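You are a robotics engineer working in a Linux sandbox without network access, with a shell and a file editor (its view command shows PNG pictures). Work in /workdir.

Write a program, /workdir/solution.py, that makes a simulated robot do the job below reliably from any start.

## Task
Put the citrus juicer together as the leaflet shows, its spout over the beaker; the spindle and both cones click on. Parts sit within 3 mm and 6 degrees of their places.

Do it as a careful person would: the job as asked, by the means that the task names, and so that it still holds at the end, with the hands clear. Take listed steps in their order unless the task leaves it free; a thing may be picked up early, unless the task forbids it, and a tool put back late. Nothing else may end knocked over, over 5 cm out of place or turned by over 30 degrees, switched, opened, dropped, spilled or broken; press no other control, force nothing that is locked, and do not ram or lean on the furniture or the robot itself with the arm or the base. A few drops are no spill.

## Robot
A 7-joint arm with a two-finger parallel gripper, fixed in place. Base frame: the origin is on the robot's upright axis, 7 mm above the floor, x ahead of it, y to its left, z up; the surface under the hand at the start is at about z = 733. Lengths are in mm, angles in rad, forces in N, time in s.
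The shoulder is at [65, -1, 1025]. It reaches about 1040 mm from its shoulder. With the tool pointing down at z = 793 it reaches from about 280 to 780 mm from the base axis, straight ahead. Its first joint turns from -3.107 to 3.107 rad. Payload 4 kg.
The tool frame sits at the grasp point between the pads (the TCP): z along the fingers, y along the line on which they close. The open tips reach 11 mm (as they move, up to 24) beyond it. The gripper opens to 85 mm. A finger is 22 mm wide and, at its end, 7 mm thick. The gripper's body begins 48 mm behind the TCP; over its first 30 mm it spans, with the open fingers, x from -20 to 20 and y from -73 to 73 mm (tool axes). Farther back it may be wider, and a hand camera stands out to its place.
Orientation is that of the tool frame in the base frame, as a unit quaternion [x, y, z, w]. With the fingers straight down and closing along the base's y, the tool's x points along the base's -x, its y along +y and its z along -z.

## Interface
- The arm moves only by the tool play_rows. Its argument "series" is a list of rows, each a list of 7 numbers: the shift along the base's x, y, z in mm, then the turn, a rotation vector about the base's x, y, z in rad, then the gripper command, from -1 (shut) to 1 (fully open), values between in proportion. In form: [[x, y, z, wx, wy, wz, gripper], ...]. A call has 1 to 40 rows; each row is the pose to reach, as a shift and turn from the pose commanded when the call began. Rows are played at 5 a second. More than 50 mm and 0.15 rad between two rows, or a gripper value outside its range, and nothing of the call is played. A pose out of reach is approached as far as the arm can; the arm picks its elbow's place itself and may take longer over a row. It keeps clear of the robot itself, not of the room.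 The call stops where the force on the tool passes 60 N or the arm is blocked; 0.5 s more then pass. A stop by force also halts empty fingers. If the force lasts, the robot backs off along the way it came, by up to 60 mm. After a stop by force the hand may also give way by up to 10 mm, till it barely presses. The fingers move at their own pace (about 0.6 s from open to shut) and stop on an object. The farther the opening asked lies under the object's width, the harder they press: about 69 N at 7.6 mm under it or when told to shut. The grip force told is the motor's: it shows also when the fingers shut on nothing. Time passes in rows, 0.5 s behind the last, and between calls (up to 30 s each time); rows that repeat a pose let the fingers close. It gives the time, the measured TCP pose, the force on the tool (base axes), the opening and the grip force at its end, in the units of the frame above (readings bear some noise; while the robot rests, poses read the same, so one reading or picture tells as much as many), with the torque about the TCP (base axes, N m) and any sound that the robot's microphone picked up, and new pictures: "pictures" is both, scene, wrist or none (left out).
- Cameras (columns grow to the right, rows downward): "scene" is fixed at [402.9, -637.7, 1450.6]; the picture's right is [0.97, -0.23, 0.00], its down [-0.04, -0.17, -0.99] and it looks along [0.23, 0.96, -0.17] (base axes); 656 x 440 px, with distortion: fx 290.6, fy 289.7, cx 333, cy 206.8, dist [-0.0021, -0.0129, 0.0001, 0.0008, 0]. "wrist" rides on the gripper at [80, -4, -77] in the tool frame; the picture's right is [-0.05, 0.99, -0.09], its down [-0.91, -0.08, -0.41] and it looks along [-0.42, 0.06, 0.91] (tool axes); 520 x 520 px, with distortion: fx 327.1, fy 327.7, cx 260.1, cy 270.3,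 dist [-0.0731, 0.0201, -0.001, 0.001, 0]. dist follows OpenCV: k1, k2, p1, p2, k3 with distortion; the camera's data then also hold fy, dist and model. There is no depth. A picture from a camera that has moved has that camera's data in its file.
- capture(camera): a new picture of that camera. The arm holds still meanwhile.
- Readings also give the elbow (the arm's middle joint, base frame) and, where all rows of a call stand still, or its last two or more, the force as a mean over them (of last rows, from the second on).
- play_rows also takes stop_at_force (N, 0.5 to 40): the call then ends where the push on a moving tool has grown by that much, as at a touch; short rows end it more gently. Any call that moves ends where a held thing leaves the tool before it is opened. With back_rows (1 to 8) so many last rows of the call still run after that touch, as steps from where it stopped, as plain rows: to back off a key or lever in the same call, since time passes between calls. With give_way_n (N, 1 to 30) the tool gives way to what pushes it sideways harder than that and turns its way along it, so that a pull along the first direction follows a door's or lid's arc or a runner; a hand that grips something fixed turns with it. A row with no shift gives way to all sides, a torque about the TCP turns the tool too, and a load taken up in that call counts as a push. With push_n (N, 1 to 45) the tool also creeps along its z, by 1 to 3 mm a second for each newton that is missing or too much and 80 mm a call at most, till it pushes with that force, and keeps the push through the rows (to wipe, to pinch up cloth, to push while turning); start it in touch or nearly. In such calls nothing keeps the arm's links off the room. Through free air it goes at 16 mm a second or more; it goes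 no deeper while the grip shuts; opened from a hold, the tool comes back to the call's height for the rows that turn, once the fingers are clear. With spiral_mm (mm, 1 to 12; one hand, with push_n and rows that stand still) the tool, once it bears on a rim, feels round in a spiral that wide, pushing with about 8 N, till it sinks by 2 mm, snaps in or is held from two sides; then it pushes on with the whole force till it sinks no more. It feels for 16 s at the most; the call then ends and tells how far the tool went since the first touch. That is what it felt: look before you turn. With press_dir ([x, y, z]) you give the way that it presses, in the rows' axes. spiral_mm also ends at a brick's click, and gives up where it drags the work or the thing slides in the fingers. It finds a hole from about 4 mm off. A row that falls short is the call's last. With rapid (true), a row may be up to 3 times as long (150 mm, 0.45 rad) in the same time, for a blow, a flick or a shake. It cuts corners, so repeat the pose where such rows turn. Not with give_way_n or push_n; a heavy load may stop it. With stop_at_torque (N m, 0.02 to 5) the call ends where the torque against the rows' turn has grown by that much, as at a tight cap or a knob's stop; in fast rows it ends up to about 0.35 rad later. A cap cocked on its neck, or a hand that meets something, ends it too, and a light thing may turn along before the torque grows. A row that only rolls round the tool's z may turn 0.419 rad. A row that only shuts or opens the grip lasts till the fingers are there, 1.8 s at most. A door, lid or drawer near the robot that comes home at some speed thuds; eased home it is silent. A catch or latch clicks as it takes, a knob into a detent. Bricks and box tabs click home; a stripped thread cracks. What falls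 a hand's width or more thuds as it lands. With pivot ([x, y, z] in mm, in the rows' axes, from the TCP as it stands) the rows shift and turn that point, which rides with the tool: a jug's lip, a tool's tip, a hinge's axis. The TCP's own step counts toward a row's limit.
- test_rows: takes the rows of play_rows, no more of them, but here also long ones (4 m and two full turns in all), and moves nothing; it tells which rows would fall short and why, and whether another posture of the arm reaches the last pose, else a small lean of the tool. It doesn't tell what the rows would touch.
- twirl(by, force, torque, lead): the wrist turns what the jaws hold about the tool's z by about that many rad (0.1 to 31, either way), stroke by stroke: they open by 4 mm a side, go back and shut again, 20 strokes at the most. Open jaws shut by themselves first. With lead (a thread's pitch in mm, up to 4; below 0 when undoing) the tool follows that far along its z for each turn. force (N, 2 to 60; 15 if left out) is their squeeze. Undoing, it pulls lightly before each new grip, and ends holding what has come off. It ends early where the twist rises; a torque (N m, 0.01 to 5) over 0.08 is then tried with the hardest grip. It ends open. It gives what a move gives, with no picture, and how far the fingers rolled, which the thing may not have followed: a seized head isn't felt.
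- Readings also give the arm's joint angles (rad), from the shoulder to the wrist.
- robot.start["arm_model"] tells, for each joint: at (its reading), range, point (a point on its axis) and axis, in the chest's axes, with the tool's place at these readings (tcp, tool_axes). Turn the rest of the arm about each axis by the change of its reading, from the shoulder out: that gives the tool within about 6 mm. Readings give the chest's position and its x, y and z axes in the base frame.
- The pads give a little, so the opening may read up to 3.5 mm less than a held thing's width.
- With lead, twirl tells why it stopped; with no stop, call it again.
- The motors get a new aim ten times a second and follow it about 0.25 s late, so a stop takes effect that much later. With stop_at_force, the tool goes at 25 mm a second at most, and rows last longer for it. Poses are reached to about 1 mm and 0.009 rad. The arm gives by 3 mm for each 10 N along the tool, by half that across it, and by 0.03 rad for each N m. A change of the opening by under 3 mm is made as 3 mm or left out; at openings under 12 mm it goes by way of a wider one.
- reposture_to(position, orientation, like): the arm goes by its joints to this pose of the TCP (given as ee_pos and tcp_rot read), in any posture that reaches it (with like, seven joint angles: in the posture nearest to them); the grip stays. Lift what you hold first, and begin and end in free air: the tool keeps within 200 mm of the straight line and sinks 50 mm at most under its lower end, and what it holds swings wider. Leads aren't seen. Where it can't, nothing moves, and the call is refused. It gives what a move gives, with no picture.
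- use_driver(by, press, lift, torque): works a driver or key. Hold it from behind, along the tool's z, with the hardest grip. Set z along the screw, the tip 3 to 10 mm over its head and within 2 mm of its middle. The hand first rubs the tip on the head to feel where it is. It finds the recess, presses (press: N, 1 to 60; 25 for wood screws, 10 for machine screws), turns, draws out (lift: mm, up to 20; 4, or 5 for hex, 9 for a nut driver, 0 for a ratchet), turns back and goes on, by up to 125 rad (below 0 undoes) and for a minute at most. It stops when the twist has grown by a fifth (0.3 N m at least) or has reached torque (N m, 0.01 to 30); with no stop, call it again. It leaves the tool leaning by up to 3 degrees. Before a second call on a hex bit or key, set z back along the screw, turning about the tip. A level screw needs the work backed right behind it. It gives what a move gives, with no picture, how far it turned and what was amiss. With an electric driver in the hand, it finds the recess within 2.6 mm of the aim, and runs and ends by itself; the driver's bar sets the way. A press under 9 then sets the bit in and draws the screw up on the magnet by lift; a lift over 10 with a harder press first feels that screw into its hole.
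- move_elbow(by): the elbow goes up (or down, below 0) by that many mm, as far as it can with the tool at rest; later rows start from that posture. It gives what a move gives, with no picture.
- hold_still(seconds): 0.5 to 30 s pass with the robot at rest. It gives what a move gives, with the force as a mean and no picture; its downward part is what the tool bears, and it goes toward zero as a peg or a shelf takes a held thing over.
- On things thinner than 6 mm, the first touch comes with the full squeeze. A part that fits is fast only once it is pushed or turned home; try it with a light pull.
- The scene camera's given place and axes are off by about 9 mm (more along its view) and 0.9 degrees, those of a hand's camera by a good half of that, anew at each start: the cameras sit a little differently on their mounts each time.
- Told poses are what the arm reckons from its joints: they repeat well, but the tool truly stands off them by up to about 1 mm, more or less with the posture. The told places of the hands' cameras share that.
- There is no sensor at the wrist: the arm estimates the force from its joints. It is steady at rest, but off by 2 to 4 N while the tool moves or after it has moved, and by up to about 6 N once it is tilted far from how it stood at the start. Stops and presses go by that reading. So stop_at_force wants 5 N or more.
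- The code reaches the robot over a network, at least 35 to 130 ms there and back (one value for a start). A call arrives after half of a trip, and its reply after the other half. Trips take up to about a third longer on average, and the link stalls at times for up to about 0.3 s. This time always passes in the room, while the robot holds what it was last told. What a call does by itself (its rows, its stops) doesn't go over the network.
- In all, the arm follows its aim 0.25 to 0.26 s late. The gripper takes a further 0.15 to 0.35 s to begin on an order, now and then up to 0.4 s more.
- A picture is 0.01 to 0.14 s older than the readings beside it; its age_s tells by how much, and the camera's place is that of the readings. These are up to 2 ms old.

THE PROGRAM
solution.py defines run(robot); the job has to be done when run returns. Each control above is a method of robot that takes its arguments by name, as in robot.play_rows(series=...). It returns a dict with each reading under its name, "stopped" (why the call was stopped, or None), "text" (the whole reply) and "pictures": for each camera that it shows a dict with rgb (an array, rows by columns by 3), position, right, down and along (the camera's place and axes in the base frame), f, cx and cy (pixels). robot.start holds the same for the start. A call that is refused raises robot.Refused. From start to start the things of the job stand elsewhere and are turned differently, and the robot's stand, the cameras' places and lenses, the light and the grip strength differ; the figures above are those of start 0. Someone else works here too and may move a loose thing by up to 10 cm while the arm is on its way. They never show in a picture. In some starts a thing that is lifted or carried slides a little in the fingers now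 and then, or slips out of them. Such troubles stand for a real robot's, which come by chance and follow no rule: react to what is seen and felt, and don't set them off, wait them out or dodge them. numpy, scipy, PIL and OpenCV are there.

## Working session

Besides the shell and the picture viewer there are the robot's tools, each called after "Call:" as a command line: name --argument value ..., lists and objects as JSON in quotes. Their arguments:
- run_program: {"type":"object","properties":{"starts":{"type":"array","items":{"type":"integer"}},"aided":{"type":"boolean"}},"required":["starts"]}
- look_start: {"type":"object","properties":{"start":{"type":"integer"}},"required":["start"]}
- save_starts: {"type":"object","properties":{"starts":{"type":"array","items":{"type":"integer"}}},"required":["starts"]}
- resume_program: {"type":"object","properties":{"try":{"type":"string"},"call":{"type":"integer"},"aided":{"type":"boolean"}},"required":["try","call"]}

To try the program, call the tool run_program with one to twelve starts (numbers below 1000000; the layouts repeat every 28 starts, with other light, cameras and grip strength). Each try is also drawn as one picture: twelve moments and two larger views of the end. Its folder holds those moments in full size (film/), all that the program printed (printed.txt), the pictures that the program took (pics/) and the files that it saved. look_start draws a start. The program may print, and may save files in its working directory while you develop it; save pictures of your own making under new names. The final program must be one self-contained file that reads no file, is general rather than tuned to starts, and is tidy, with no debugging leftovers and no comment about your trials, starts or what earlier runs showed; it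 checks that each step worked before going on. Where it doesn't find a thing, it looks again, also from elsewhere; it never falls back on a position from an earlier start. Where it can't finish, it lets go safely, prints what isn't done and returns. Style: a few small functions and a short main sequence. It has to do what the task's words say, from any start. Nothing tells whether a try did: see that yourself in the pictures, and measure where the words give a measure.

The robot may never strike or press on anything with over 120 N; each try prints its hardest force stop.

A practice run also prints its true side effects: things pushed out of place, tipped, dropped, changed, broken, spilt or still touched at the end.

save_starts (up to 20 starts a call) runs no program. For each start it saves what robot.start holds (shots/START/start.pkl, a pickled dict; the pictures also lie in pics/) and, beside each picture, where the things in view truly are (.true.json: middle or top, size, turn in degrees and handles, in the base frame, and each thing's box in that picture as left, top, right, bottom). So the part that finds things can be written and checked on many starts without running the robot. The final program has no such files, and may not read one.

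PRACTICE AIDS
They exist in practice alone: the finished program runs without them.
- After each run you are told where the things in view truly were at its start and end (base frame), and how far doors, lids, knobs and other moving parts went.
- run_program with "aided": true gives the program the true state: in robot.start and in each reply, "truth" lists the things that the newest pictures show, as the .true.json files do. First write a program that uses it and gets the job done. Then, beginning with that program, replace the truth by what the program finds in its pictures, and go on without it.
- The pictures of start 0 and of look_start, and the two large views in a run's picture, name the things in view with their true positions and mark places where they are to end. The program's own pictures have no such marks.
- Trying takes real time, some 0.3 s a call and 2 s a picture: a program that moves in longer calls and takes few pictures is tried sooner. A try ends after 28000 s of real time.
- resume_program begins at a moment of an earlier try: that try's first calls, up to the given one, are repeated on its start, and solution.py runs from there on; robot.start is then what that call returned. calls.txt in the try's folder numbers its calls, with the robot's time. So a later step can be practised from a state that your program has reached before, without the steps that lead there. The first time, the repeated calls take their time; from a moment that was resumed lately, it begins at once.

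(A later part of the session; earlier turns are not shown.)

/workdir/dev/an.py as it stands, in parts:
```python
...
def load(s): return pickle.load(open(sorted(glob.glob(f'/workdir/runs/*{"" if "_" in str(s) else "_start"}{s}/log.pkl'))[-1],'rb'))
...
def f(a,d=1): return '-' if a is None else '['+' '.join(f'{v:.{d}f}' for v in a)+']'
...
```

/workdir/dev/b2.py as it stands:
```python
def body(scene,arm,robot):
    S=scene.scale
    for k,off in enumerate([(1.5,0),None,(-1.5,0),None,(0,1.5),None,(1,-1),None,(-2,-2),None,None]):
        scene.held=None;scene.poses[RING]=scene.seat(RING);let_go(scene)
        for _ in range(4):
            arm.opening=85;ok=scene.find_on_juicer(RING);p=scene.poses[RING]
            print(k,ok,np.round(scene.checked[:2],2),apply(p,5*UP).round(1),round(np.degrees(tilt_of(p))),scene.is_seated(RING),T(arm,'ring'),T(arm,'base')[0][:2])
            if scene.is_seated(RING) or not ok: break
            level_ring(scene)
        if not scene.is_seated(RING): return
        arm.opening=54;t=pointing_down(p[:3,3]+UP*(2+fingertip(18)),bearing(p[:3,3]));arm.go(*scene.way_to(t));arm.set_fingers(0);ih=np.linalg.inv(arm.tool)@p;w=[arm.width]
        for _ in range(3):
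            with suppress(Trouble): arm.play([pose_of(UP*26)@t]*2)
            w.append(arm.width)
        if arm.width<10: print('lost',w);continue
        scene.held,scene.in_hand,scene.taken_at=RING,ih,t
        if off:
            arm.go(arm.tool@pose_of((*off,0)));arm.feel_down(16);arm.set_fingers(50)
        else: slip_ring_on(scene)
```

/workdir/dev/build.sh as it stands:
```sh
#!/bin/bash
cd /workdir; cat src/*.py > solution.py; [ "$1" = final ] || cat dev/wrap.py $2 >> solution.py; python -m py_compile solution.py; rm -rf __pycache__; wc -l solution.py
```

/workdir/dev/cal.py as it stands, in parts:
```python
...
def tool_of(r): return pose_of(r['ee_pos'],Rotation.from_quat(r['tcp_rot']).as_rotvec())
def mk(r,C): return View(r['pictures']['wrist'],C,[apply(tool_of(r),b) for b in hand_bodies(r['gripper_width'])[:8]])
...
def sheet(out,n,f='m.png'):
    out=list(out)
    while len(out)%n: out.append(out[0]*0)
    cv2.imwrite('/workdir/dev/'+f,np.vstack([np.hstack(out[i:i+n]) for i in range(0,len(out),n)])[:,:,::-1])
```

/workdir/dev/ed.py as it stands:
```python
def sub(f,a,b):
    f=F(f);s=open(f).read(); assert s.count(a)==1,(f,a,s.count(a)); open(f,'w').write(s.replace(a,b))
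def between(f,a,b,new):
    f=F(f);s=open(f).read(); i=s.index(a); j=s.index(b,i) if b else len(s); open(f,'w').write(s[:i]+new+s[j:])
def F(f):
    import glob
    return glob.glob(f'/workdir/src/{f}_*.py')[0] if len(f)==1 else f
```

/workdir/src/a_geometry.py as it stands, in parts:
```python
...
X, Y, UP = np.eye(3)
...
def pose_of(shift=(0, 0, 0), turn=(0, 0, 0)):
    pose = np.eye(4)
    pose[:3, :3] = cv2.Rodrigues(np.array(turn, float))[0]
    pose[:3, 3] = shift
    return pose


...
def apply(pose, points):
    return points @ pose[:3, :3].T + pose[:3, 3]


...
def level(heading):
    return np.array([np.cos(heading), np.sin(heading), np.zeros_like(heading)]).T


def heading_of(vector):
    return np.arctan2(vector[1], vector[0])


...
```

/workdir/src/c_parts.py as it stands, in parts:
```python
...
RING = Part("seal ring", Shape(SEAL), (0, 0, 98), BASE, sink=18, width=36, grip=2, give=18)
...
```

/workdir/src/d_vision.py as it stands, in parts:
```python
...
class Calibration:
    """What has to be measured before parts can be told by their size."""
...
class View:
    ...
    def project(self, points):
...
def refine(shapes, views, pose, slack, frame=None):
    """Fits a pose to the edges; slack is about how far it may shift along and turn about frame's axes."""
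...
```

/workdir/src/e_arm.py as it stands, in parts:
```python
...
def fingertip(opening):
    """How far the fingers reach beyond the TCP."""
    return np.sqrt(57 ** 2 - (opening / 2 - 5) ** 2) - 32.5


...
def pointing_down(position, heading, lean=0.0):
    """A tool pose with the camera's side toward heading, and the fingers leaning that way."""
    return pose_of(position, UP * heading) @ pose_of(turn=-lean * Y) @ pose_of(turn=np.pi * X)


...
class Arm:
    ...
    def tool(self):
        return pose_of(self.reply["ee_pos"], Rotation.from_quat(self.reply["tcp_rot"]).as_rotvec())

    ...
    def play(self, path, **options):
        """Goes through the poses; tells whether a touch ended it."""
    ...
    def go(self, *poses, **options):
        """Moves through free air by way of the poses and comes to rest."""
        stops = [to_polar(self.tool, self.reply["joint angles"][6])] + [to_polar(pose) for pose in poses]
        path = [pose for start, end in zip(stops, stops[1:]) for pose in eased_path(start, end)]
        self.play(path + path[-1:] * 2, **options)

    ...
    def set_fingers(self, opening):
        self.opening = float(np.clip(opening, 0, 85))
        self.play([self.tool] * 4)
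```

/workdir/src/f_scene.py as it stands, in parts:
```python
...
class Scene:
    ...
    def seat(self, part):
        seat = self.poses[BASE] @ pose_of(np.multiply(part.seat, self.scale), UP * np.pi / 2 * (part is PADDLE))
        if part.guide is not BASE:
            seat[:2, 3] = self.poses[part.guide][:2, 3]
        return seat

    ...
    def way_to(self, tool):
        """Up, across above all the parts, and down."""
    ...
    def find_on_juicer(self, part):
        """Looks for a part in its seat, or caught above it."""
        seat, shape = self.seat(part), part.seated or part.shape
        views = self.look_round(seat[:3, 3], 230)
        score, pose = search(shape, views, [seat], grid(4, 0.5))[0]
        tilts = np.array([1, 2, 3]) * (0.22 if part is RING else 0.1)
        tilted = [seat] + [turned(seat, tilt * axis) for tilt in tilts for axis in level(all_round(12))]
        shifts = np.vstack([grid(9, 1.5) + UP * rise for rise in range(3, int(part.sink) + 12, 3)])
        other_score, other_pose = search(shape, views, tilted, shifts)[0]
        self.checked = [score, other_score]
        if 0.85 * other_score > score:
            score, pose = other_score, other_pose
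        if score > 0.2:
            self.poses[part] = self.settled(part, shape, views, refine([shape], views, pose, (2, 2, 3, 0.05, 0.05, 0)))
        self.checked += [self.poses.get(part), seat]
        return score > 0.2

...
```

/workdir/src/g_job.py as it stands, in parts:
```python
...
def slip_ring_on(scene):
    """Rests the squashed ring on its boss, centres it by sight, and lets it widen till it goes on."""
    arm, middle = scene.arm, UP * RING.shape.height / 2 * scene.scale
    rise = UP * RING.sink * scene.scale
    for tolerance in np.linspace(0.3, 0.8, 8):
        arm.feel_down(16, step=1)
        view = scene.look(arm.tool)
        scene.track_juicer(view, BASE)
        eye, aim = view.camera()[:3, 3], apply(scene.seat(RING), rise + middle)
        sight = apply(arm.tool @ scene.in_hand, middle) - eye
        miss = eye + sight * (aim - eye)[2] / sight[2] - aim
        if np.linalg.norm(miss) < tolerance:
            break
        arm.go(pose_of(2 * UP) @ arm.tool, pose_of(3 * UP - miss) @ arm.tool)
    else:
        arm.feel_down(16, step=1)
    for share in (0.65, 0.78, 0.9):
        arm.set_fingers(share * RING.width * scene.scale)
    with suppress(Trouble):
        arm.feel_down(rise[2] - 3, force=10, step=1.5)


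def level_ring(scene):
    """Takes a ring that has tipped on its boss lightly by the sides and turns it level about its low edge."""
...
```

Call:
resume_program --try "016_start163" --call 114 --aided true

```text
start 163: the program ran to its end; ended at 628 s after 94 calls; force stops 0; side effects: none; picture: runs/022_start163/film.png
truly, at the start (base frame, mm): juicer base middle [261.0, 511.0, 797.0], turned 6.0 degrees; drip dish middle [252.0, 662.0, 747.0], turned -114.0 degrees; juice beaker middle [346.0, 691.0, 772.0], turned -94.0 degrees; seal ring middle [297.0, 374.0, 744.0], turned -153.0 degrees; spouted juice bowl middle [67.0, 576.0, 768.0], turned -16.0 degrees; pulp strainer middle [83.0, 382.0, 752.0], turned 85.0 degrees; pulp paddle middle [440.0, 461.0, 746.0], turned -100.0 degrees; dust cover middle [581.0, 610.0, 782.0], turned 135.0 degrees; drive spindle middle [363.0, 364.0, 784.0], turned 92.0 degrees; small lime cone middle [435.0, 628.0, 760.0], turned -115.0 degrees; large orange cone middle [588.0, 470.0, 767.0], turned -111.0 degrees; spindle block middle [363.0, 364.0, 753.0], turned 23.0 degrees; pizza box inner wall middle [-186.0, 423.0, 741.0], turned to 0.0 degrees (shut 90.0, open 0.0); pizza box wall top middle [-213.0, 420.0, 741.0], turned to -0.0 degrees (shut 90.0, open 0.0); pizza box front wall middle [-240.0, 416.0, 741.0], turned to -0.0 degrees (shut 90.0, open 0.0); pizza box left front ear middle [-225.0, 307.0, 741.0], turned to -0.0 degrees (shut 90.0, open 0.0)
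truly, at the end (base frame, mm): juicer base middle [261.0, 512.0, 797.0], turned 6.0 degrees; drip dish middle [267.0, 452.0, 754.0], turned 28.0 degrees; juice beaker middle [266.0, 454.0, 783.0], turned -89.0 degrees; seal ring middle [261.0, 549.0, 853.0], turned -176.0 degrees; spouted juice bowl middle [67.0, 576.0, 768.0], turned -16.0 degrees; pulp strainer middle [83.0, 382.0, 752.0], turned 85.0 degrees; pulp paddle middle [440.0, 461.0, 746.0], turned -100.0 degrees; dust cover middle [581.0, 610.0, 782.0], turned 135.0 degrees; drive spindle middle [363.0, 364.0, 784.0], turned 92.0 degrees; small lime cone middle [435.0, 628.0, 760.0], turned -115.0 degrees; spindle block middle [363.0, 364.0, 753.0], turned 23.0 degrees; juicer leaflet middle [234.0, 855.0, 872.0], turned 10.0 degrees
truly, parts that move: pizza box inner wall turns from 90 (shut) to 0 (open) degrees: 0 at the start, 0 to 0 on the way, 0 at the end; pizza box wall top turns from 90 (shut) to 0 (open) degrees: -0 at the start, -0 to -0 on the way, -0 at the end; pizza box front wall turns from 90 (shut) to 0 (open) degrees: -0 at the start, -0 to -0 on the way, -0 at the end; pizza box left front ear turns from 90 (shut) to 0 (open) degrees: -0 at the start, -0 to -0 on the way, -0 at the end
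0 True [0.57 0.73] [260.6 546.1 852.1] 37 False [([261.0, 546.0, 853.0], -160.0, 143)] ([261.0, 511.0, 797.0], 6.0)
0 True [0.58 0.74] [260.5 546.8 852.7] 31 False [([260.0, 547.0, 854.0], -172.0, 146)] ([261.0, 511.0, 797.0], 6.0)
0 True [0.69 0.72] [256.9 549.1 841. ] 0 True [([257.0, 549.0, 842.0], -180.0, 180)] ([261.0, 511.0, 797.0], 6.0)
lost [34.4, 0.0, 0.0, 0.0]
1 True [0.63 0.8 ] [256.2 550.  849.7] 12 False [([256.0, 550.0, 853.0], -178.0, 152)] ([261.0, 512.0, 797.0], 6.0)
1 True [0.68 0.8 ] [257.  549.6 847.4] 1 False [([257.0, 550.0, 850.0], 179.0, 165)] ([261.0, 512.0, 797.0], 6.0)
1 True [0.76 0.73] [258.6 549.3 840. ] 1 True [([258.0, 549.0, 842.0], 177.0, 180)] ([261.0, 512.0, 797.0], 6.0)
lost [34.4, 0.0, 0.0, 0.0]
2 True [0.47 0.67] [264.  547.2 851.3] 43 False [([264.0, 547.0, 853.0], -175.0, 135)] ([261.0, 512.0, 797.0], 6.0)
2 True [0.5  0.67] [262.4 548.3 851.2] 42 False [([262.0, 548.0, 853.0], -171.0, 135)] ([261.0, 512.0, 797.0], 6.0)
2 True [0.53 0.67] [262.4 548.7 850.8] 42 False [([263.0, 549.0, 853.0], -165.0, 135)] ([261.0, 512.0, 797.0], 6.0)
2 True [0.59 0.72] [261.4 548.9 851.5] 39 False [([261.0, 549.0, 853.0], -172.0, 141)] ([261.0, 512.0, 797.0], 6.0)
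calls 95 real 151 cpu 10
```

```bash
cd /workdir/dev && python - <<'EOF'
from an import *
L=load('022_start163')
for i,r in enumerate(L):
    if 'look_down' in r['where']: continue
    T=tool_of(r)
    print(i,r['where'][1:3],f(r['ee_pos']),f(T[:3,2],2),f(r['ft_force'],0),r['gripper_width'],r['gripper_force'],[(t['centre'],t['yaw'],t['tilt']) for t in r['truth'] if 'ring' in t['name']] if r.get('pictures') else '',(r['stopped'] or '')[0:40])
    if i>75: break
EOF
```

```text
0 [] [258.5 548.5 879.0] [0.01 0.00 -1.00] [2 0 -1] 56.3 0.0 [([261.0, 546.0, 853.0], -160.0, 143)] 
1 ['set_fingers', 'let_go'] [258.5 548.5 879.0] [0.01 0.00 -1.00] [2 0 -1] 72.4 0.1  
2 ['go', 'let_go'] [258.2 548.9 919.5] [0.01 0.00 -1.00] [0 0 -0] 72.4 0.0  
6 ['go', 'level_ring'] [260.2 546.3 869.7] [0.00 0.01 -1.00] [-0 1 -1] 50.4 0.1  
7 ['set_fingers', 'level_ring'] [260.2 546.4 870.0] [0.00 0.01 -1.00] [-1 1 -1] 36.0 9.8  
8 ['level_ring', 'body'] [250.9 553.9 863.4] [0.50 -0.35 -0.80] [1 2 5] 34.4 7.0  
9 ['feel_down', 'level_ring'] [250.5 553.7 861.7] [0.50 -0.35 -0.79] [0 2 7] 34.4 6.8  
10 ['set_fingers', 'let_go'] [250.5 553.7 861.9] [0.50 -0.35 -0.79] [0 2 0] 50.8 0.0  
11 ['go', 'let_go'] [250.0 553.9 925.9] [0.50 -0.35 -0.79] [-1 1 -1] 50.8 0.1  
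15 ['go', 'level_ring'] [260.2 546.0 870.8] [0.00 0.00 -1.00] [-1 1 0] 50.0 0.1  
16 ['set_fingers', 'level_ring'] [260.2 546.0 870.9] [0.00 0.00 -1.00] [-1 1 0] 34.4 5.2  
17 ['level_ring', 'body'] [250.1 553.5 863.0] [0.43 -0.29 -0.86] [0 2 -0] 34.0 4.3  
18 ['feel_down', 'level_ring'] [250.0 553.5 862.2] [0.43 -0.29 -0.86] [-2 -1 4] 34.0 4.2  
19 ['set_fingers', 'let_go'] [249.9 553.4 862.3] [0.43 -0.29 -0.86] [-0 2 -1] 50.0 0.0  
20 ['go', 'let_go'] [250.6 553.7 927.8] [0.43 -0.29 -0.86] [0 1 0] 50.0 0.1  
24 ['go', 'body'] [256.2 549.7 862.0] [0.00 -0.00 -1.00] [1 0 -1] 54.0 0.0  
25 ['set_fingers', 'body'] [256.7 549.4 862.4] [0.01 -0.00 -1.00] [0 2 -1] 34.4 25.0  
26 ['body', '_run'] [256.5 548.3 886.9] [-0.00 -0.00 -1.00] [0 -0 -2] 0.0 20.3  stopped in row 2: the held thing left th
27 ['body', '_run'] [256.8 548.6 888.2] [0.00 0.00 -1.00] [-1 1 -2] 0.0 20.1  
28 ['body', '_run'] [256.7 548.6 888.1] [0.00 0.00 -1.00] [-1 1 -2] 0.0 20.1  
29 ['set_fingers', 'let_go'] [256.7 549.2 889.0] [0.00 0.00 -1.00] [-2 1 1] 16.0 0.0  
30 ['go', 'let_go'] [257.5 549.2 918.7] [0.00 0.00 -1.00] [1 1 -0] 16.0 0.1  
34 ['go', 'level_ring'] [255.6 549.8 867.6] [-0.00 0.01 -1.00] [0 -0 -0] 50.4 0.1  
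35 ['set_fingers', 'level_ring'] [255.6 549.8 867.7] [-0.00 0.01 -1.00] [0 0 -0] 35.6 6.6  
36 ['level_ring', 'body'] [260.7 549.6 864.8] [-0.21 0.00 -0.98] [-3 -2 1] 34.0 4.8  
37 ['feel_down', 'level_ring'] [260.9 549.6 862.8] [-0.21 0.00 -0.98] [-1 -1 3] 34.0 4.7  
38 ['set_fingers', 'let_go'] [261.0 549.6 862.9] [-0.21 0.00 -0.98] [1 0 -0] 49.7 0.0  
39 ['go', 'let_go'] [260.6 549.9 921.5] [-0.21 0.00 -0.98] [-2 0 -0] 49.7 0.0  
43 ['go', 'level_ring'] [257.1 549.8 865.7] [0.00 -0.00 -1.00] [0 1 -0] 50.4 0.0  
44 ['set_fingers', 'level_ring'] [257.2 549.8 865.9] [0.00 -0.00 -1.00] [1 1 -0] 34.4 4.4  
45 ['level_ring', 'body'] [257.7 549.5 864.9] [-0.02 -0.00 -1.00] [1 0 0] 34.4 3.9  
46 ['feel_down', 'level_ring'] [257.7 550.0 860.6] [-0.02 -0.00 -1.00] [0 1 -1] 34.0 3.7  
47 ['set_fingers', 'let_go'] [257.7 550.0 860.6] [-0.02 -0.00 -1.00] [0 1 -1] 50.0 0.0  
48 ['go', 'let_go'] [257.6 550.2 919.4] [-0.02 -0.00 -1.00] [0 1 -1] 50.0 0.1  
52 ['go', 'body'] [258.5 549.7 861.6] [0.00 0.00 -1.00] [-0 1 -0] 54.0 0.0  
53 ['set_fingers', 'body'] [258.5 549.6 861.5] [0.00 0.00 -1.00] [-1 2 -1] 34.4 24.3  
54 ['body', '_run'] [257.5 550.2 891.7] [-0.00 -0.01 -1.00] [-2 0 1] 0.0 20.6  stopped in row 2: the held thing left th
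55 ['body', '_run'] [257.3 550.6 891.6] [0.00 0.01 -1.00] [-3 -1 7] 0.0 20.2  
56 ['body', '_run'] [257.5 550.6 891.4] [-0.01 0.00 -1.00] [-5 1 12] 0.0 20.0  
57 ['set_fingers', 'let_go'] [257.6 550.4 891.9] [-0.01 0.01 -1.00] [-1 1 -2] 16.0 0.0  
58 ['go', 'let_go'] [259.9 548.3 909.6] [-0.00 -0.00 -1.00] [0 0 -1] 16.0 0.0  
62 ['go', 'level_ring'] [263.4 546.7 869.0] [-0.00 0.00 -1.00] [-2 2 0] 50.4 0.0  
63 ['set_fingers', 'level_ring'] [263.4 546.7 869.2] [-0.00 0.00 -1.00] [-2 2 -0] 36.0 9.8  
64 ['level_ring', 'body'] [251.9 552.7 862.3] [0.62 -0.29 -0.73] [-0 -3 5] 35.6 7.7  
65 ['feel_down', 'level_ring'] [251.6 552.7 861.1] [0.62 -0.28 -0.73] [-0 -4 8] 35.3 8.5  
66 ['set_fingers', 'let_go'] [251.5 552.6 861.2] [0.62 -0.28 -0.73] [-0 0 0] 51.7 0.0  
67 ['go', 'let_go'] [251.1 554.0 927.0] [0.62 -0.28 -0.73] [-1 -0 -1] 51.7 0.0  
71 ['go', 'level_ring'] [262.1 548.2 868.7] [0.00 -0.00 -1.00] [-0 1 0] 50.4 0.0  
72 ['set_fingers', 'level_ring'] [262.0 548.0 868.7] [-0.00 -0.00 -1.00] [-1 1 0] 36.0 9.3  
73 ['level_ring', 'body'] [250.0 554.2 861.5] [0.61 -0.29 -0.74] [-1 -2 4] 34.0 5.7  
74 ['feel_down', 'level_ring'] [250.0 554.1 861.5] [0.61 -0.29 -0.74] [-2 -4 10] 34.0 5.2  
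75 ['set_fingers', 'let_go'] [249.9 554.1 861.7] [0.61 -0.29 -0.74] [-1 1 0] 49.7 0.1  
76 ['go', 'let_go'] [249.7 554.3 924.5] [0.61 -0.29 -0.74] [-2 0 0] 49.7 0.1  
```

```bash
cd /workdir/dev && cat > /tmp/e.py <<'EOF'
from ed import *
between('g','def level_ring','def let_go','''def level_ring(scene):
    """Sweeps the shut fingers over the boss, so that they hook the high side of a ring that has tipped on it."""
    arm, low = scene.arm, heading_of(scene.poses[RING][:3, 2])
    start = apply(scene.seat(RING), UP * (RING.sink * scene.scale + 3 + fingertip(0))) + 26 * level(low)
    arm.opening = 0
    arm.go(*scene.way_to(min((pointing_down(start, heading) for heading in (low, low + np.pi)), key=awkwardness)))
    arm.play([pose_of(-way * level(low)) @ arm.tool for way in range(1, 36)], stop_at_force=6)
    arm.go(scene.way_to(arm.tool)[0])


''')
EOF
PYTHONPATH=. python /tmp/e.py && python res.py 016_start163 14 b2.py
```

```text
1063 solution.py
```

Call:
resume_program --try "016_start163" --call 114 --aided true

```text
start 163: the program ran to its end; ended at 762 s after 135 calls; force stops 0; side effects: none; picture: runs/023_start163/film.png
truly, at the start (base frame, mm): juicer base middle [261.0, 511.0, 797.0], turned 6.0 degrees; drip dish middle [252.0, 662.0, 747.0], turned -114.0 degrees; juice beaker middle [346.0, 691.0, 772.0], turned -94.0 degrees; seal ring middle [297.0, 374.0, 744.0], turned -153.0 degrees; spouted juice bowl middle [67.0, 576.0, 768.0], turned -16.0 degrees; pulp strainer middle [83.0, 382.0, 752.0], turned 85.0 degrees; pulp paddle middle [440.0, 461.0, 746.0], turned -100.0 degrees; dust cover middle [581.0, 610.0, 782.0], turned 135.0 degrees; drive spindle middle [363.0, 364.0, 784.0], turned 92.0 degrees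; small lime cone middle [435.0, 628.0, 760.0], turned -115.0 degrees; large orange cone middle [588.0, 470.0, 767.0], turned -111.0 degrees; spindle block middle [363.0, 364.0, 753.0], turned 23.0 degrees; pizza box inner wall middle [-186.0, 423.0, 741.0], turned to 0.0 degrees (shut 90.0, open 0.0); pizza box wall top middle [-213.0, 420.0, 741.0], turned to -0.0 degrees (shut 90.0, open 0.0); pizza box front wall middle [-240.0, 416.0, 741.0], turned to -0.0 degrees (shut 90.0, open 0.0); pizza box left front ear middle [-225.0, 307.0, 741.0], turned to -0.0 degrees (shut 90.0, open 0.0)
truly, at the end (base frame, mm): juicer base middle [260.0, 511.0, 797.0], turned 8.0 degrees; drip dish middle [268.0, 450.0, 754.0], turned 30.0 degrees; juice beaker middle [266.0, 453.0, 783.0], turned -87.0 degrees; seal ring middle [266.0, 545.0, 852.0], turned -159.0 degrees; spouted juice bowl middle [67.0, 576.0, 768.0], turned -16.0 degrees; pulp strainer middle [83.0, 382.0, 752.0], turned 85.0 degrees; pulp paddle middle [440.0, 461.0, 746.0], turned -100.0 degrees; dust cover middle [581.0, 610.0, 782.0], turned 135.0 degrees; drive spindle middle [363.0, 364.0, 784.0], turned 92.0 degrees; small lime cone middle [435.0, 628.0, 760.0], turned -115.0 degrees; large orange cone middle [588.0, 470.0, 767.0], turned -111.0 degrees; spindle block middle [363.0, 364.0, 753.0], turned 23.0 degrees; juicer leaflet middle [234.0, 855.0, 872.0], turned 10.0 degrees
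truly, parts that move: pizza box inner wall turns from 90 (shut) to 0 (open) degrees: 0 at the start, 0 to 0 on the way, 0 at the end; pizza box wall top turns from 90 (shut) to 0 (open) degrees: -0 at the start, -0 to -0 on the way, -0 at the end; pizza box front wall turns from 90 (shut) to 0 (open) degrees: -0 at the start, -0 to -0 on the way, -0 at the end; pizza box left front ear turns from 90 (shut) to 0 (open) degrees: -0 at the start, -0 to -0 on the way, -0 at the end
0 True [0.58 0.73] [260.6 546.1 851.8] 37 False [([261.0, 546.0, 853.0], -160.0, 143)] ([261.0, 511.0, 797.0], 6.0)
0 True [0.76 0.75] [258.3 548.4 840.3] 1 True [([258.0, 549.0, 842.0], -177.0, 180)] ([261.0, 511.0, 797.0], 6.0)
1 True [0.49 0.66] [258.6 553.3 851.2] 43 False [([258.0, 554.0, 853.0], 172.0, 135)] ([261.0, 511.0, 797.0], 6.0)
1 True [0.65 0.78] [258.2 549.7 851.7] 26 False [([258.0, 550.0, 853.0], 163.0, 153)] ([261.0, 511.0, 797.0], 6.0)
1 True [0.72 0.72] [257.4 547.3 840.5] 1 True [([257.0, 547.0, 842.0], 161.0, 180)] ([261.0, 511.0, 797.0], 6.0)
lost [35.6, 2.9, 5.6, 5.6]
2 True [0.08 0.29] [268.2 560.9 860.8] 36 False [([272.0, 564.0, 851.0], 172.0, 142)] ([261.0, 512.0, 797.0], 6.0)
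2 True [0.08 0.24] [269.5 560.  845.5] 37 False [([272.0, 565.0, 851.0], 174.0, 143)] ([261.0, 512.0, 797.0], 6.0)
2 True [0.59 0.76] [258.2 548.9 851.2] 13 False [([258.0, 549.0, 853.0], -124.0, 160)] ([261.0, 512.0, 797.0], 6.0)
2 True [0.73 0.73] [256.2 548.8 840.5] 0 True [([256.0, 549.0, 842.0], -127.0, 180)] ([261.0, 512.0, 797.0], 6.0)
lost [35.6, 0.0, 0.0, 0.0]
3 True [0.47 0.73] [251.9 550.4 852.4] 29 False [([252.0, 550.0, 853.0], -123.0, 143)] ([259.0, 511.0, 797.0], 7.0)
3 True [0.61 0.82] [254.5 549.2 852. ] 13 False [([254.0, 549.0, 854.0], -135.0, 157)] ([260.0, 511.0, 797.0], 7.0)
3 True [0.75 0.73] [254.6 546.9 840.4] 0 True [([254.0, 547.0, 842.0], -134.0, 180)] ([260.0, 511.0, 797.0], 7.0)
4 True [0.22 0.75] [265.5 544.4 850.5] 10 False [([266.0, 545.0, 852.0], -159.0, 180)] ([260.0, 511.0, 797.0], 8.0)
4 True [0.21 0.74] [265.5 544.5 850.9] 10 False [([266.0, 545.0, 852.0], -159.0, 180)] ([260.0, 511.0, 797.0], 8.0)
4 True [0.21 0.75] [265.6 544.7 851.2] 9 False [([266.0, 545.0, 852.0], -159.0, 180)] ([260.0, 511.0, 797.0], 8.0)
4 True [0.22 0.75] [265.6 544.4 851.8] 10 False [([266.0, 545.0, 852.0], -159.0, 180)] ([260.0, 511.0, 797.0], 8.0)
calls 136 real 218 cpu 15
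```

```bash
cd /workdir/dev && python - <<'EOF'
from an import *
L=load('023_start163');out=[]
for i,r in enumerate(L):
    if i<84 or i>113: continue
    T=tool_of(r)
    print(i,r['where'][1:3],f(r['ee_pos']),f(r['ft_force'],0),r['gripper_width'],r['gripper_force'],[(t['centre'],t['yaw'],t['tilt']) for t in r['truth'] if 'ring' in t['name']] if r.get('pictures') else '',(r['stopped'] or '')[0:40])
    if r.get('pictures'):
        st=r['state'];v=mk(r,Calibration(*st['cal']));c=v.project(np.array([258,546,853.])).astype(int)
        out.append(cv2.putText(cv2.resize(v.lens['rgb'][c[1]-75:c[1]+75,c[0]-75:c[0]+75],(300,300),interpolation=cv2.INTER_CUBIC),str(i),(3,14),0,.5,(255,255,0),1))
sheet(out,5)
EOF
```

```text
84 ['go', 'look'] [214.7 538.9 965.2] [1 2 0] 85.1 0.1 [([254.0, 547.0, 842.0], -134.0, 180)] 
85 ['go', 'look'] [225.5 453.7 964.1] [2 1 -1] 84.8 0.1 [([254.0, 547.0, 842.0], -134.0, 180)] 
86 ['go', 'look'] [289.6 511.5 964.1] [-2 1 -1] 84.8 0.0 [([254.0, 547.0, 842.0], -134.0, 180)] 
87 ['go', 'body'] [255.3 546.9 862.0] [0 1 -0] 54.0 0.0  
88 ['set_fingers', 'body'] [254.8 547.1 862.4] [-1 2 -0] 35.6 25.1  
89 ['body', '_run'] [255.1 546.3 888.0] [0 -0 -0] 16.7 24.7  
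90 ['body', '_run'] [254.5 547.3 887.7] [-1 1 -1] 17.3 24.8  
91 ['body', '_run'] [254.4 547.4 887.8] [-1 1 -1] 17.3 25.0  
92 ['feel_down', 'slip_ring_on'] [254.1 546.5 884.4] [-1 2 -0] 16.7 24.7  stopped in row 9: the force on the tool 
93 ['go', 'look'] [254.1 546.6 884.5] [-1 2 -1] 16.7 25.3 [([254.0, 547.0, 860.0], -144.0, 179)] 
94 ['go', 'slip_ring_on'] [255.4 547.7 887.2] [-1 0 -2] 16.7 24.6  
95 ['feel_down', 'slip_ring_on'] [255.3 547.5 884.5] [-1 0 1] 16.7 24.6  stopped in row 9: the force on the tool 
96 ['go', 'look'] [255.4 547.6 884.5] [-1 1 0] 16.7 24.9 [([255.0, 548.0, 860.0], -144.0, 179)] 
97 ['go', 'slip_ring_on'] [254.3 547.1 888.1] [1 1 -2] 16.7 25.0  
98 ['feel_down', 'slip_ring_on'] [254.3 546.9 884.6] [-0 1 2] 16.7 25.6  stopped in row 8: the force on the tool 
99 ['go', 'look'] [254.3 547.0 884.6] [-0 1 2] 16.7 24.1 [([254.0, 547.0, 860.0], -144.0, 179)] 
100 ['go', 'slip_ring_on'] [255.0 547.5 887.5] [-1 1 0] 16.7 24.4  
101 ['feel_down', 'slip_ring_on'] [255.1 547.4 884.5] [-2 1 -1] 16.7 24.5  stopped in row 10: the force on the tool
102 ['go', 'look'] [255.1 547.5 884.5] [-2 2 -1] 16.7 25.4 [([255.0, 548.0, 860.0], -144.0, 179)] 
103 ['go', 'slip_ring_on'] [254.2 546.9 887.6] [1 2 -1] 16.7 25.2  
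104 ['feel_down', 'slip_ring_on'] [254.1 546.8 884.4] [-1 2 0] 16.7 24.8  stopped in row 10: the force on the tool
105 ['go', 'look'] [254.1 547.0 884.3] [-1 2 -0] 16.7 24.9 [([254.0, 547.0, 860.0], -144.0, 180)] 
106 ['set_fingers', 'slip_ring_on'] [254.1 547.0 884.3] [-1 2 -0] 23.2 0.0  
107 ['set_fingers', 'slip_ring_on'] [254.1 547.0 884.3] [-1 2 -0] 28.1 0.2  
108 ['set_fingers', 'slip_ring_on'] [254.1 547.0 884.3] [-1 2 -0] 32.0 0.0  
109 ['feel_down', 'slip_ring_on'] [254.3 547.2 880.3] [-1 2 -1] 32.0 0.0  stopped in row 7: the force on the tool 
110 ['set_fingers', 'let_go'] [254.3 547.5 880.3] [1 1 -1] 48.1 0.0  
111 ['go', 'let_go'] [254.1 547.3 919.8] [-1 -0 -1] 48.1 0.1  
112 ['go', 'look'] [211.4 537.1 963.8] [-2 1 -1] 85.1 0.1 [([266.0, 545.0, 852.0], -159.0, 180)] 
113 ['go', 'look'] [223.8 453.0 964.7] [0 1 0] 85.1 0.0 [([266.0, 545.0, 852.0], -159.0, 180)] 
```

View /workdir/dev/m.png

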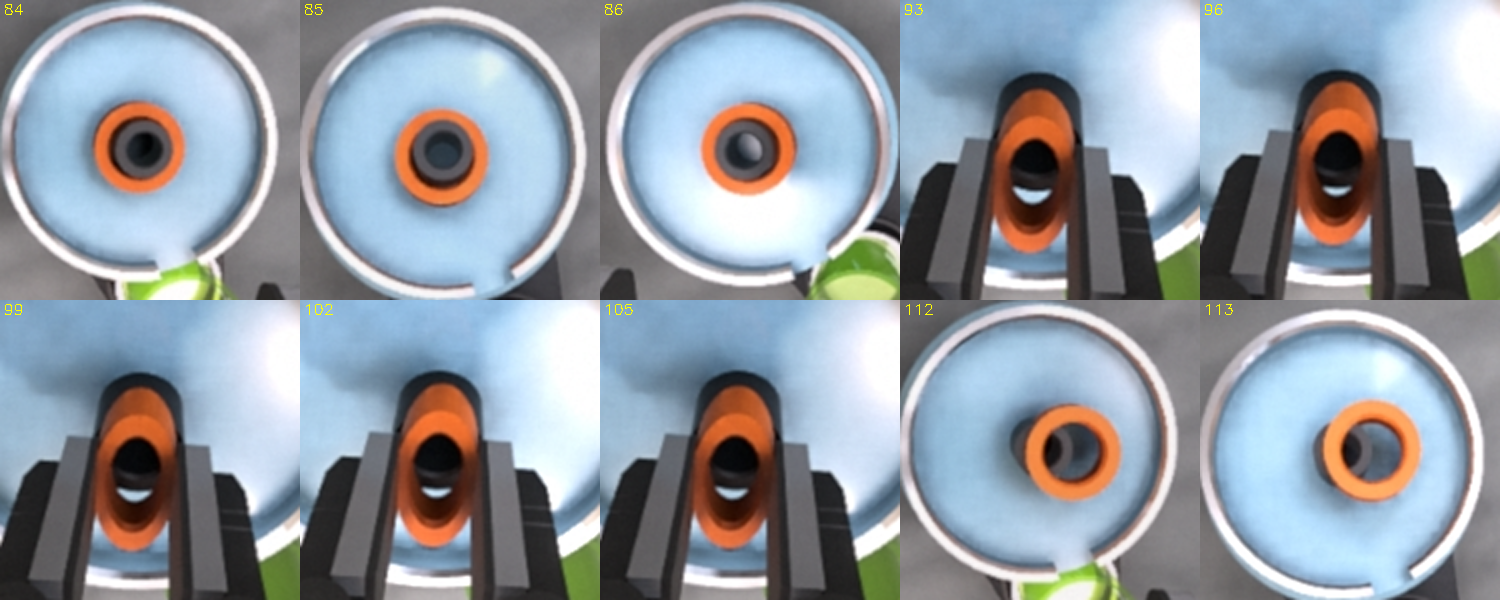

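```bash
cd /workdir/dev && sed -n '216,224p' ../runs/023_start163/calls.txt | cut -c1-150; cat > b3.py <<'EOF'
def body(scene,arm,robot):
    def show(tag):
        with suppress(Trouble): arm.play([arm.tool],pictures='wrist')
        print(tag,arm.width,arm.reply['gripper_force'],arm.tool[2,3],T(arm,'ring'))
    for w in (20.5,24,28,32):
        with suppress(Trouble): arm.set_fingers(w)
        show(w)
    arm.reply=robot.hold_still(seconds=3);show('wait')
    for w in (36,40,50):
        with suppress(Trouble): arm.set_fingers(w)
        show(w)
EOF
sed -i 's/^st\[.taken_at.\]=(\[None\]/st["taken_at"]=([np.eye(4)]/' res.py; python res.py 023_start163 105 b3.py; python -c "
from an import *
print(load('023_start163')[105]['time_s'])"
```

```text
216 650.9 s play_rows
217 652.4 s play_rows
218 655.0 s play_rows
219 656.1 s play_rows
220 657.8 s play_rows
221 659.6 s play_rows
222 661.4 s play_rows
223 663.3 s play_rows
224 665.0 s play_rows
1055 solution.py
656.1
```

Call:
resume_program --try "023_start163" --call 219 --aided true

```text
start 163: the program ran to its end; ended at 677 s after 16 calls; force stops 0; side effects: none; picture: runs/024_start163/film.png
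truly, at the start (base frame, mm): juicer base middle [261.0, 511.0, 797.0], turned 6.0 degrees; drip dish middle [252.0, 662.0, 747.0], turned -114.0 degrees; juice beaker middle [346.0, 691.0, 772.0], turned -94.0 degrees; seal ring middle [297.0, 374.0, 744.0], turned -153.0 degrees; spouted juice bowl middle [67.0, 576.0, 768.0], turned -16.0 degrees; pulp strainer middle [83.0, 382.0, 752.0], turned 85.0 degrees; pulp paddle middle [440.0, 461.0, 746.0], turned -100.0 degrees; dust cover middle [581.0, 610.0, 782.0], turned 135.0 degrees; drive spindle middle [363.0, 364.0, 784.0], turned 92.0 degrees; small lime cone middle [435.0, 628.0, 760.0], turned -115.0 degrees; large orange cone middle [588.0, 470.0, 767.0], turned -111.0 degrees; spindle block middle [363.0, 364.0, 753.0], turned 23.0 degrees; pizza box inner wall middle [-186.0, 423.0, 741.0], turned to 0.0 degrees (shut 90.0, open 0.0); pizza box wall top middle [-213.0, 420.0, 741.0], turned to -0.0 degrees (shut 90.0, open 0.0); pizza box front wall middle [-240.0, 416.0, 741.0], turned to -0.0 degrees (shut 90.0, open 0.0); pizza box left front ear middle [-225.0, 307.0, 741.0], turned to -0.0 degrees (shut 90.0, open 0.0)
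truly, at the end (base frame, mm): juicer base middle [260.0, 511.0, 797.0], turned 7.0 degrees; drip dish middle [267.0, 450.0, 754.0], turned 30.0 degrees; juice beaker middle [265.0, 452.0, 783.0], turned -87.0 degrees; seal ring middle [255.0, 548.0, 842.0], turned -139.0 degrees; spouted juice bowl middle [67.0, 576.0, 768.0], turned -16.0 degrees; pulp strainer middle [83.0, 382.0, 752.0], turned 85.0 degrees; pulp paddle middle [440.0, 461.0, 746.0], turned -100.0 degrees; dust cover middle [581.0, 610.0, 782.0], turned 135.0 degrees; drive spindle middle [363.0, 364.0, 784.0], turned 92.0 degrees; small lime cone middle [435.0, 628.0, 760.0], turned -115.0 degrees; spindle block middle [363.0, 364.0, 753.0], turned 23.0 degrees; juicer leaflet middle [234.0, 855.0, 872.0], turned 10.0 degrees
truly, parts that move: pizza box inner wall turns from 90 (shut) to 0 (open) degrees: 0 at the start, 0 to 0 on the way, 0 at the end; pizza box wall top turns from 90 (shut) to 0 (open) degrees: -0 at the start, -0 to -0 on the way, -0 at the end; pizza box front wall turns from 90 (shut) to 0 (open) degrees: -0 at the start, -0 to -0 on the way, -0 at the end; pizza box left front ear turns from 90 (shut) to 0 (open) degrees: -0 at the start, -0 to -0 on the way, -0 at the end
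20.5 22.0 4.1 884.6 [([254.0, 547.0, 860.0], -145.0, 180)]
24 23.9 2.3 884.5 [([254.0, 547.0, 860.0], -145.0, 180)]
28 28.4 1.3 884.6 [([255.0, 547.0, 859.0], -143.0, 179)]
32 32.4 0.1 884.6 [([255.0, 548.0, 842.0], -139.0, 180)]
wait 32.4 0.0 884.6 [([255.0, 548.0, 842.0], -139.0, 180)]
36 36.4 0.1 884.6 [([255.0, 548.0, 842.0], -139.0, 180)]
40 40.3 0.1 884.5 [([255.0, 548.0, 842.0], -139.0, 180)]
50 50.4 0.1 884.6 [([255.0, 548.0, 842.0], -139.0, 180)]
calls 17 real 16 cpu 0
```

```bash
cd /workdir/dev && cat > crop.py <<'EOF'
"""python crop.py TRY from to truthname half size cols"""
from an import *
L=load(sys.argv[1]);out=[];h=int(sys.argv[5]);sz=int(sys.argv[6]);c=None
for i,r in enumerate(L):
    if r.get('pictures') and int(sys.argv[2])<=i<=int(sys.argv[3]):
        c=([t['centre'] for t in r['truth'] if sys.argv[4] in t['name']]+[c])[0]
        if c is None: continue
        st=r['state'];v=mk(r,Calibration(*st['cal']));p=v.project(np.array(c))
        out.append(cv2.putText(cv2.resize(cv2.getRectSubPix(v.lens['rgb'],(2*h,2*h),tuple(np.clip(p.round(),0,519))),(sz,sz),interpolation=cv2.INTER_CUBIC),str(i),(3,14),0,.5,(255,255,0),1))
sheet(out,int(sys.argv[7]))
EOF
python crop.py 163 0 20 ring 75 250 5
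```

```text
(no output)
```

View /workdir/dev/m.png

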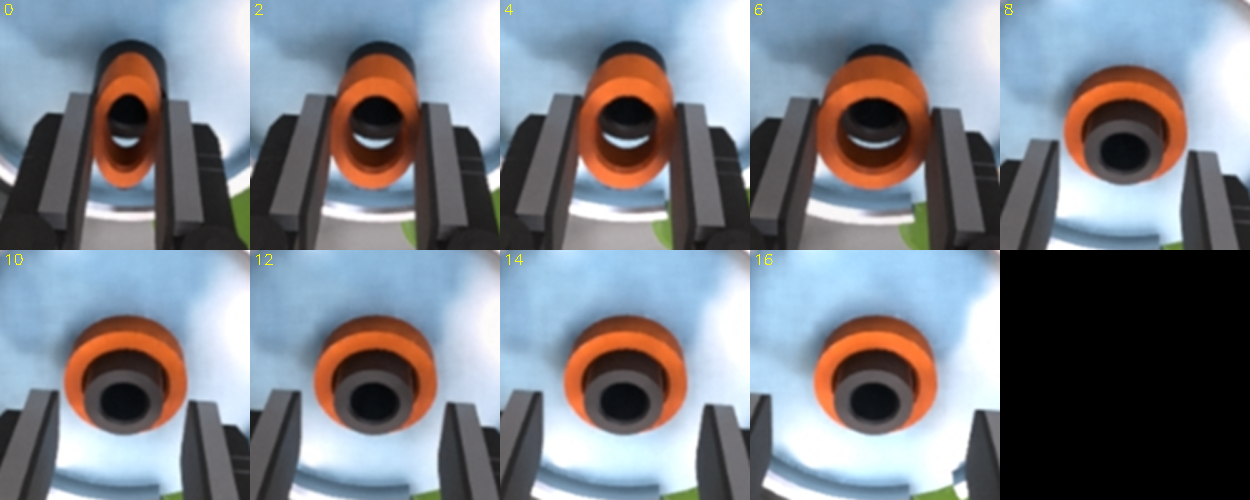

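```bash
cd /workdir/dev && cat > /tmp/e.py <<'EOF'
from ed import *
between('g','    for share in (0.65, 0.78, 0.9)','def level_ring','''    for opening in np.arange(arm.width + 1, RING.width * scene.scale + 3, 3.1):
        arm.set_fingers(opening)


''')
sub('g','''    rise = UP * RING.sink * scene.scale
''','')
sub('g','apply(scene.seat(RING), rise + middle)','apply(scene.seat(RING), middle + UP * RING.sink * scene.scale)')
sub('f','refine([shape], views, pose, (2, 2, 3, 0.05, 0.05, 0))','refine([shape], views, pose, (2, 2, 3, 0.1, 0.1, 0))')
EOF
PYTHONPATH=. python /tmp/e.py && ./build.sh dev
```

```text
1031 solution.py
```

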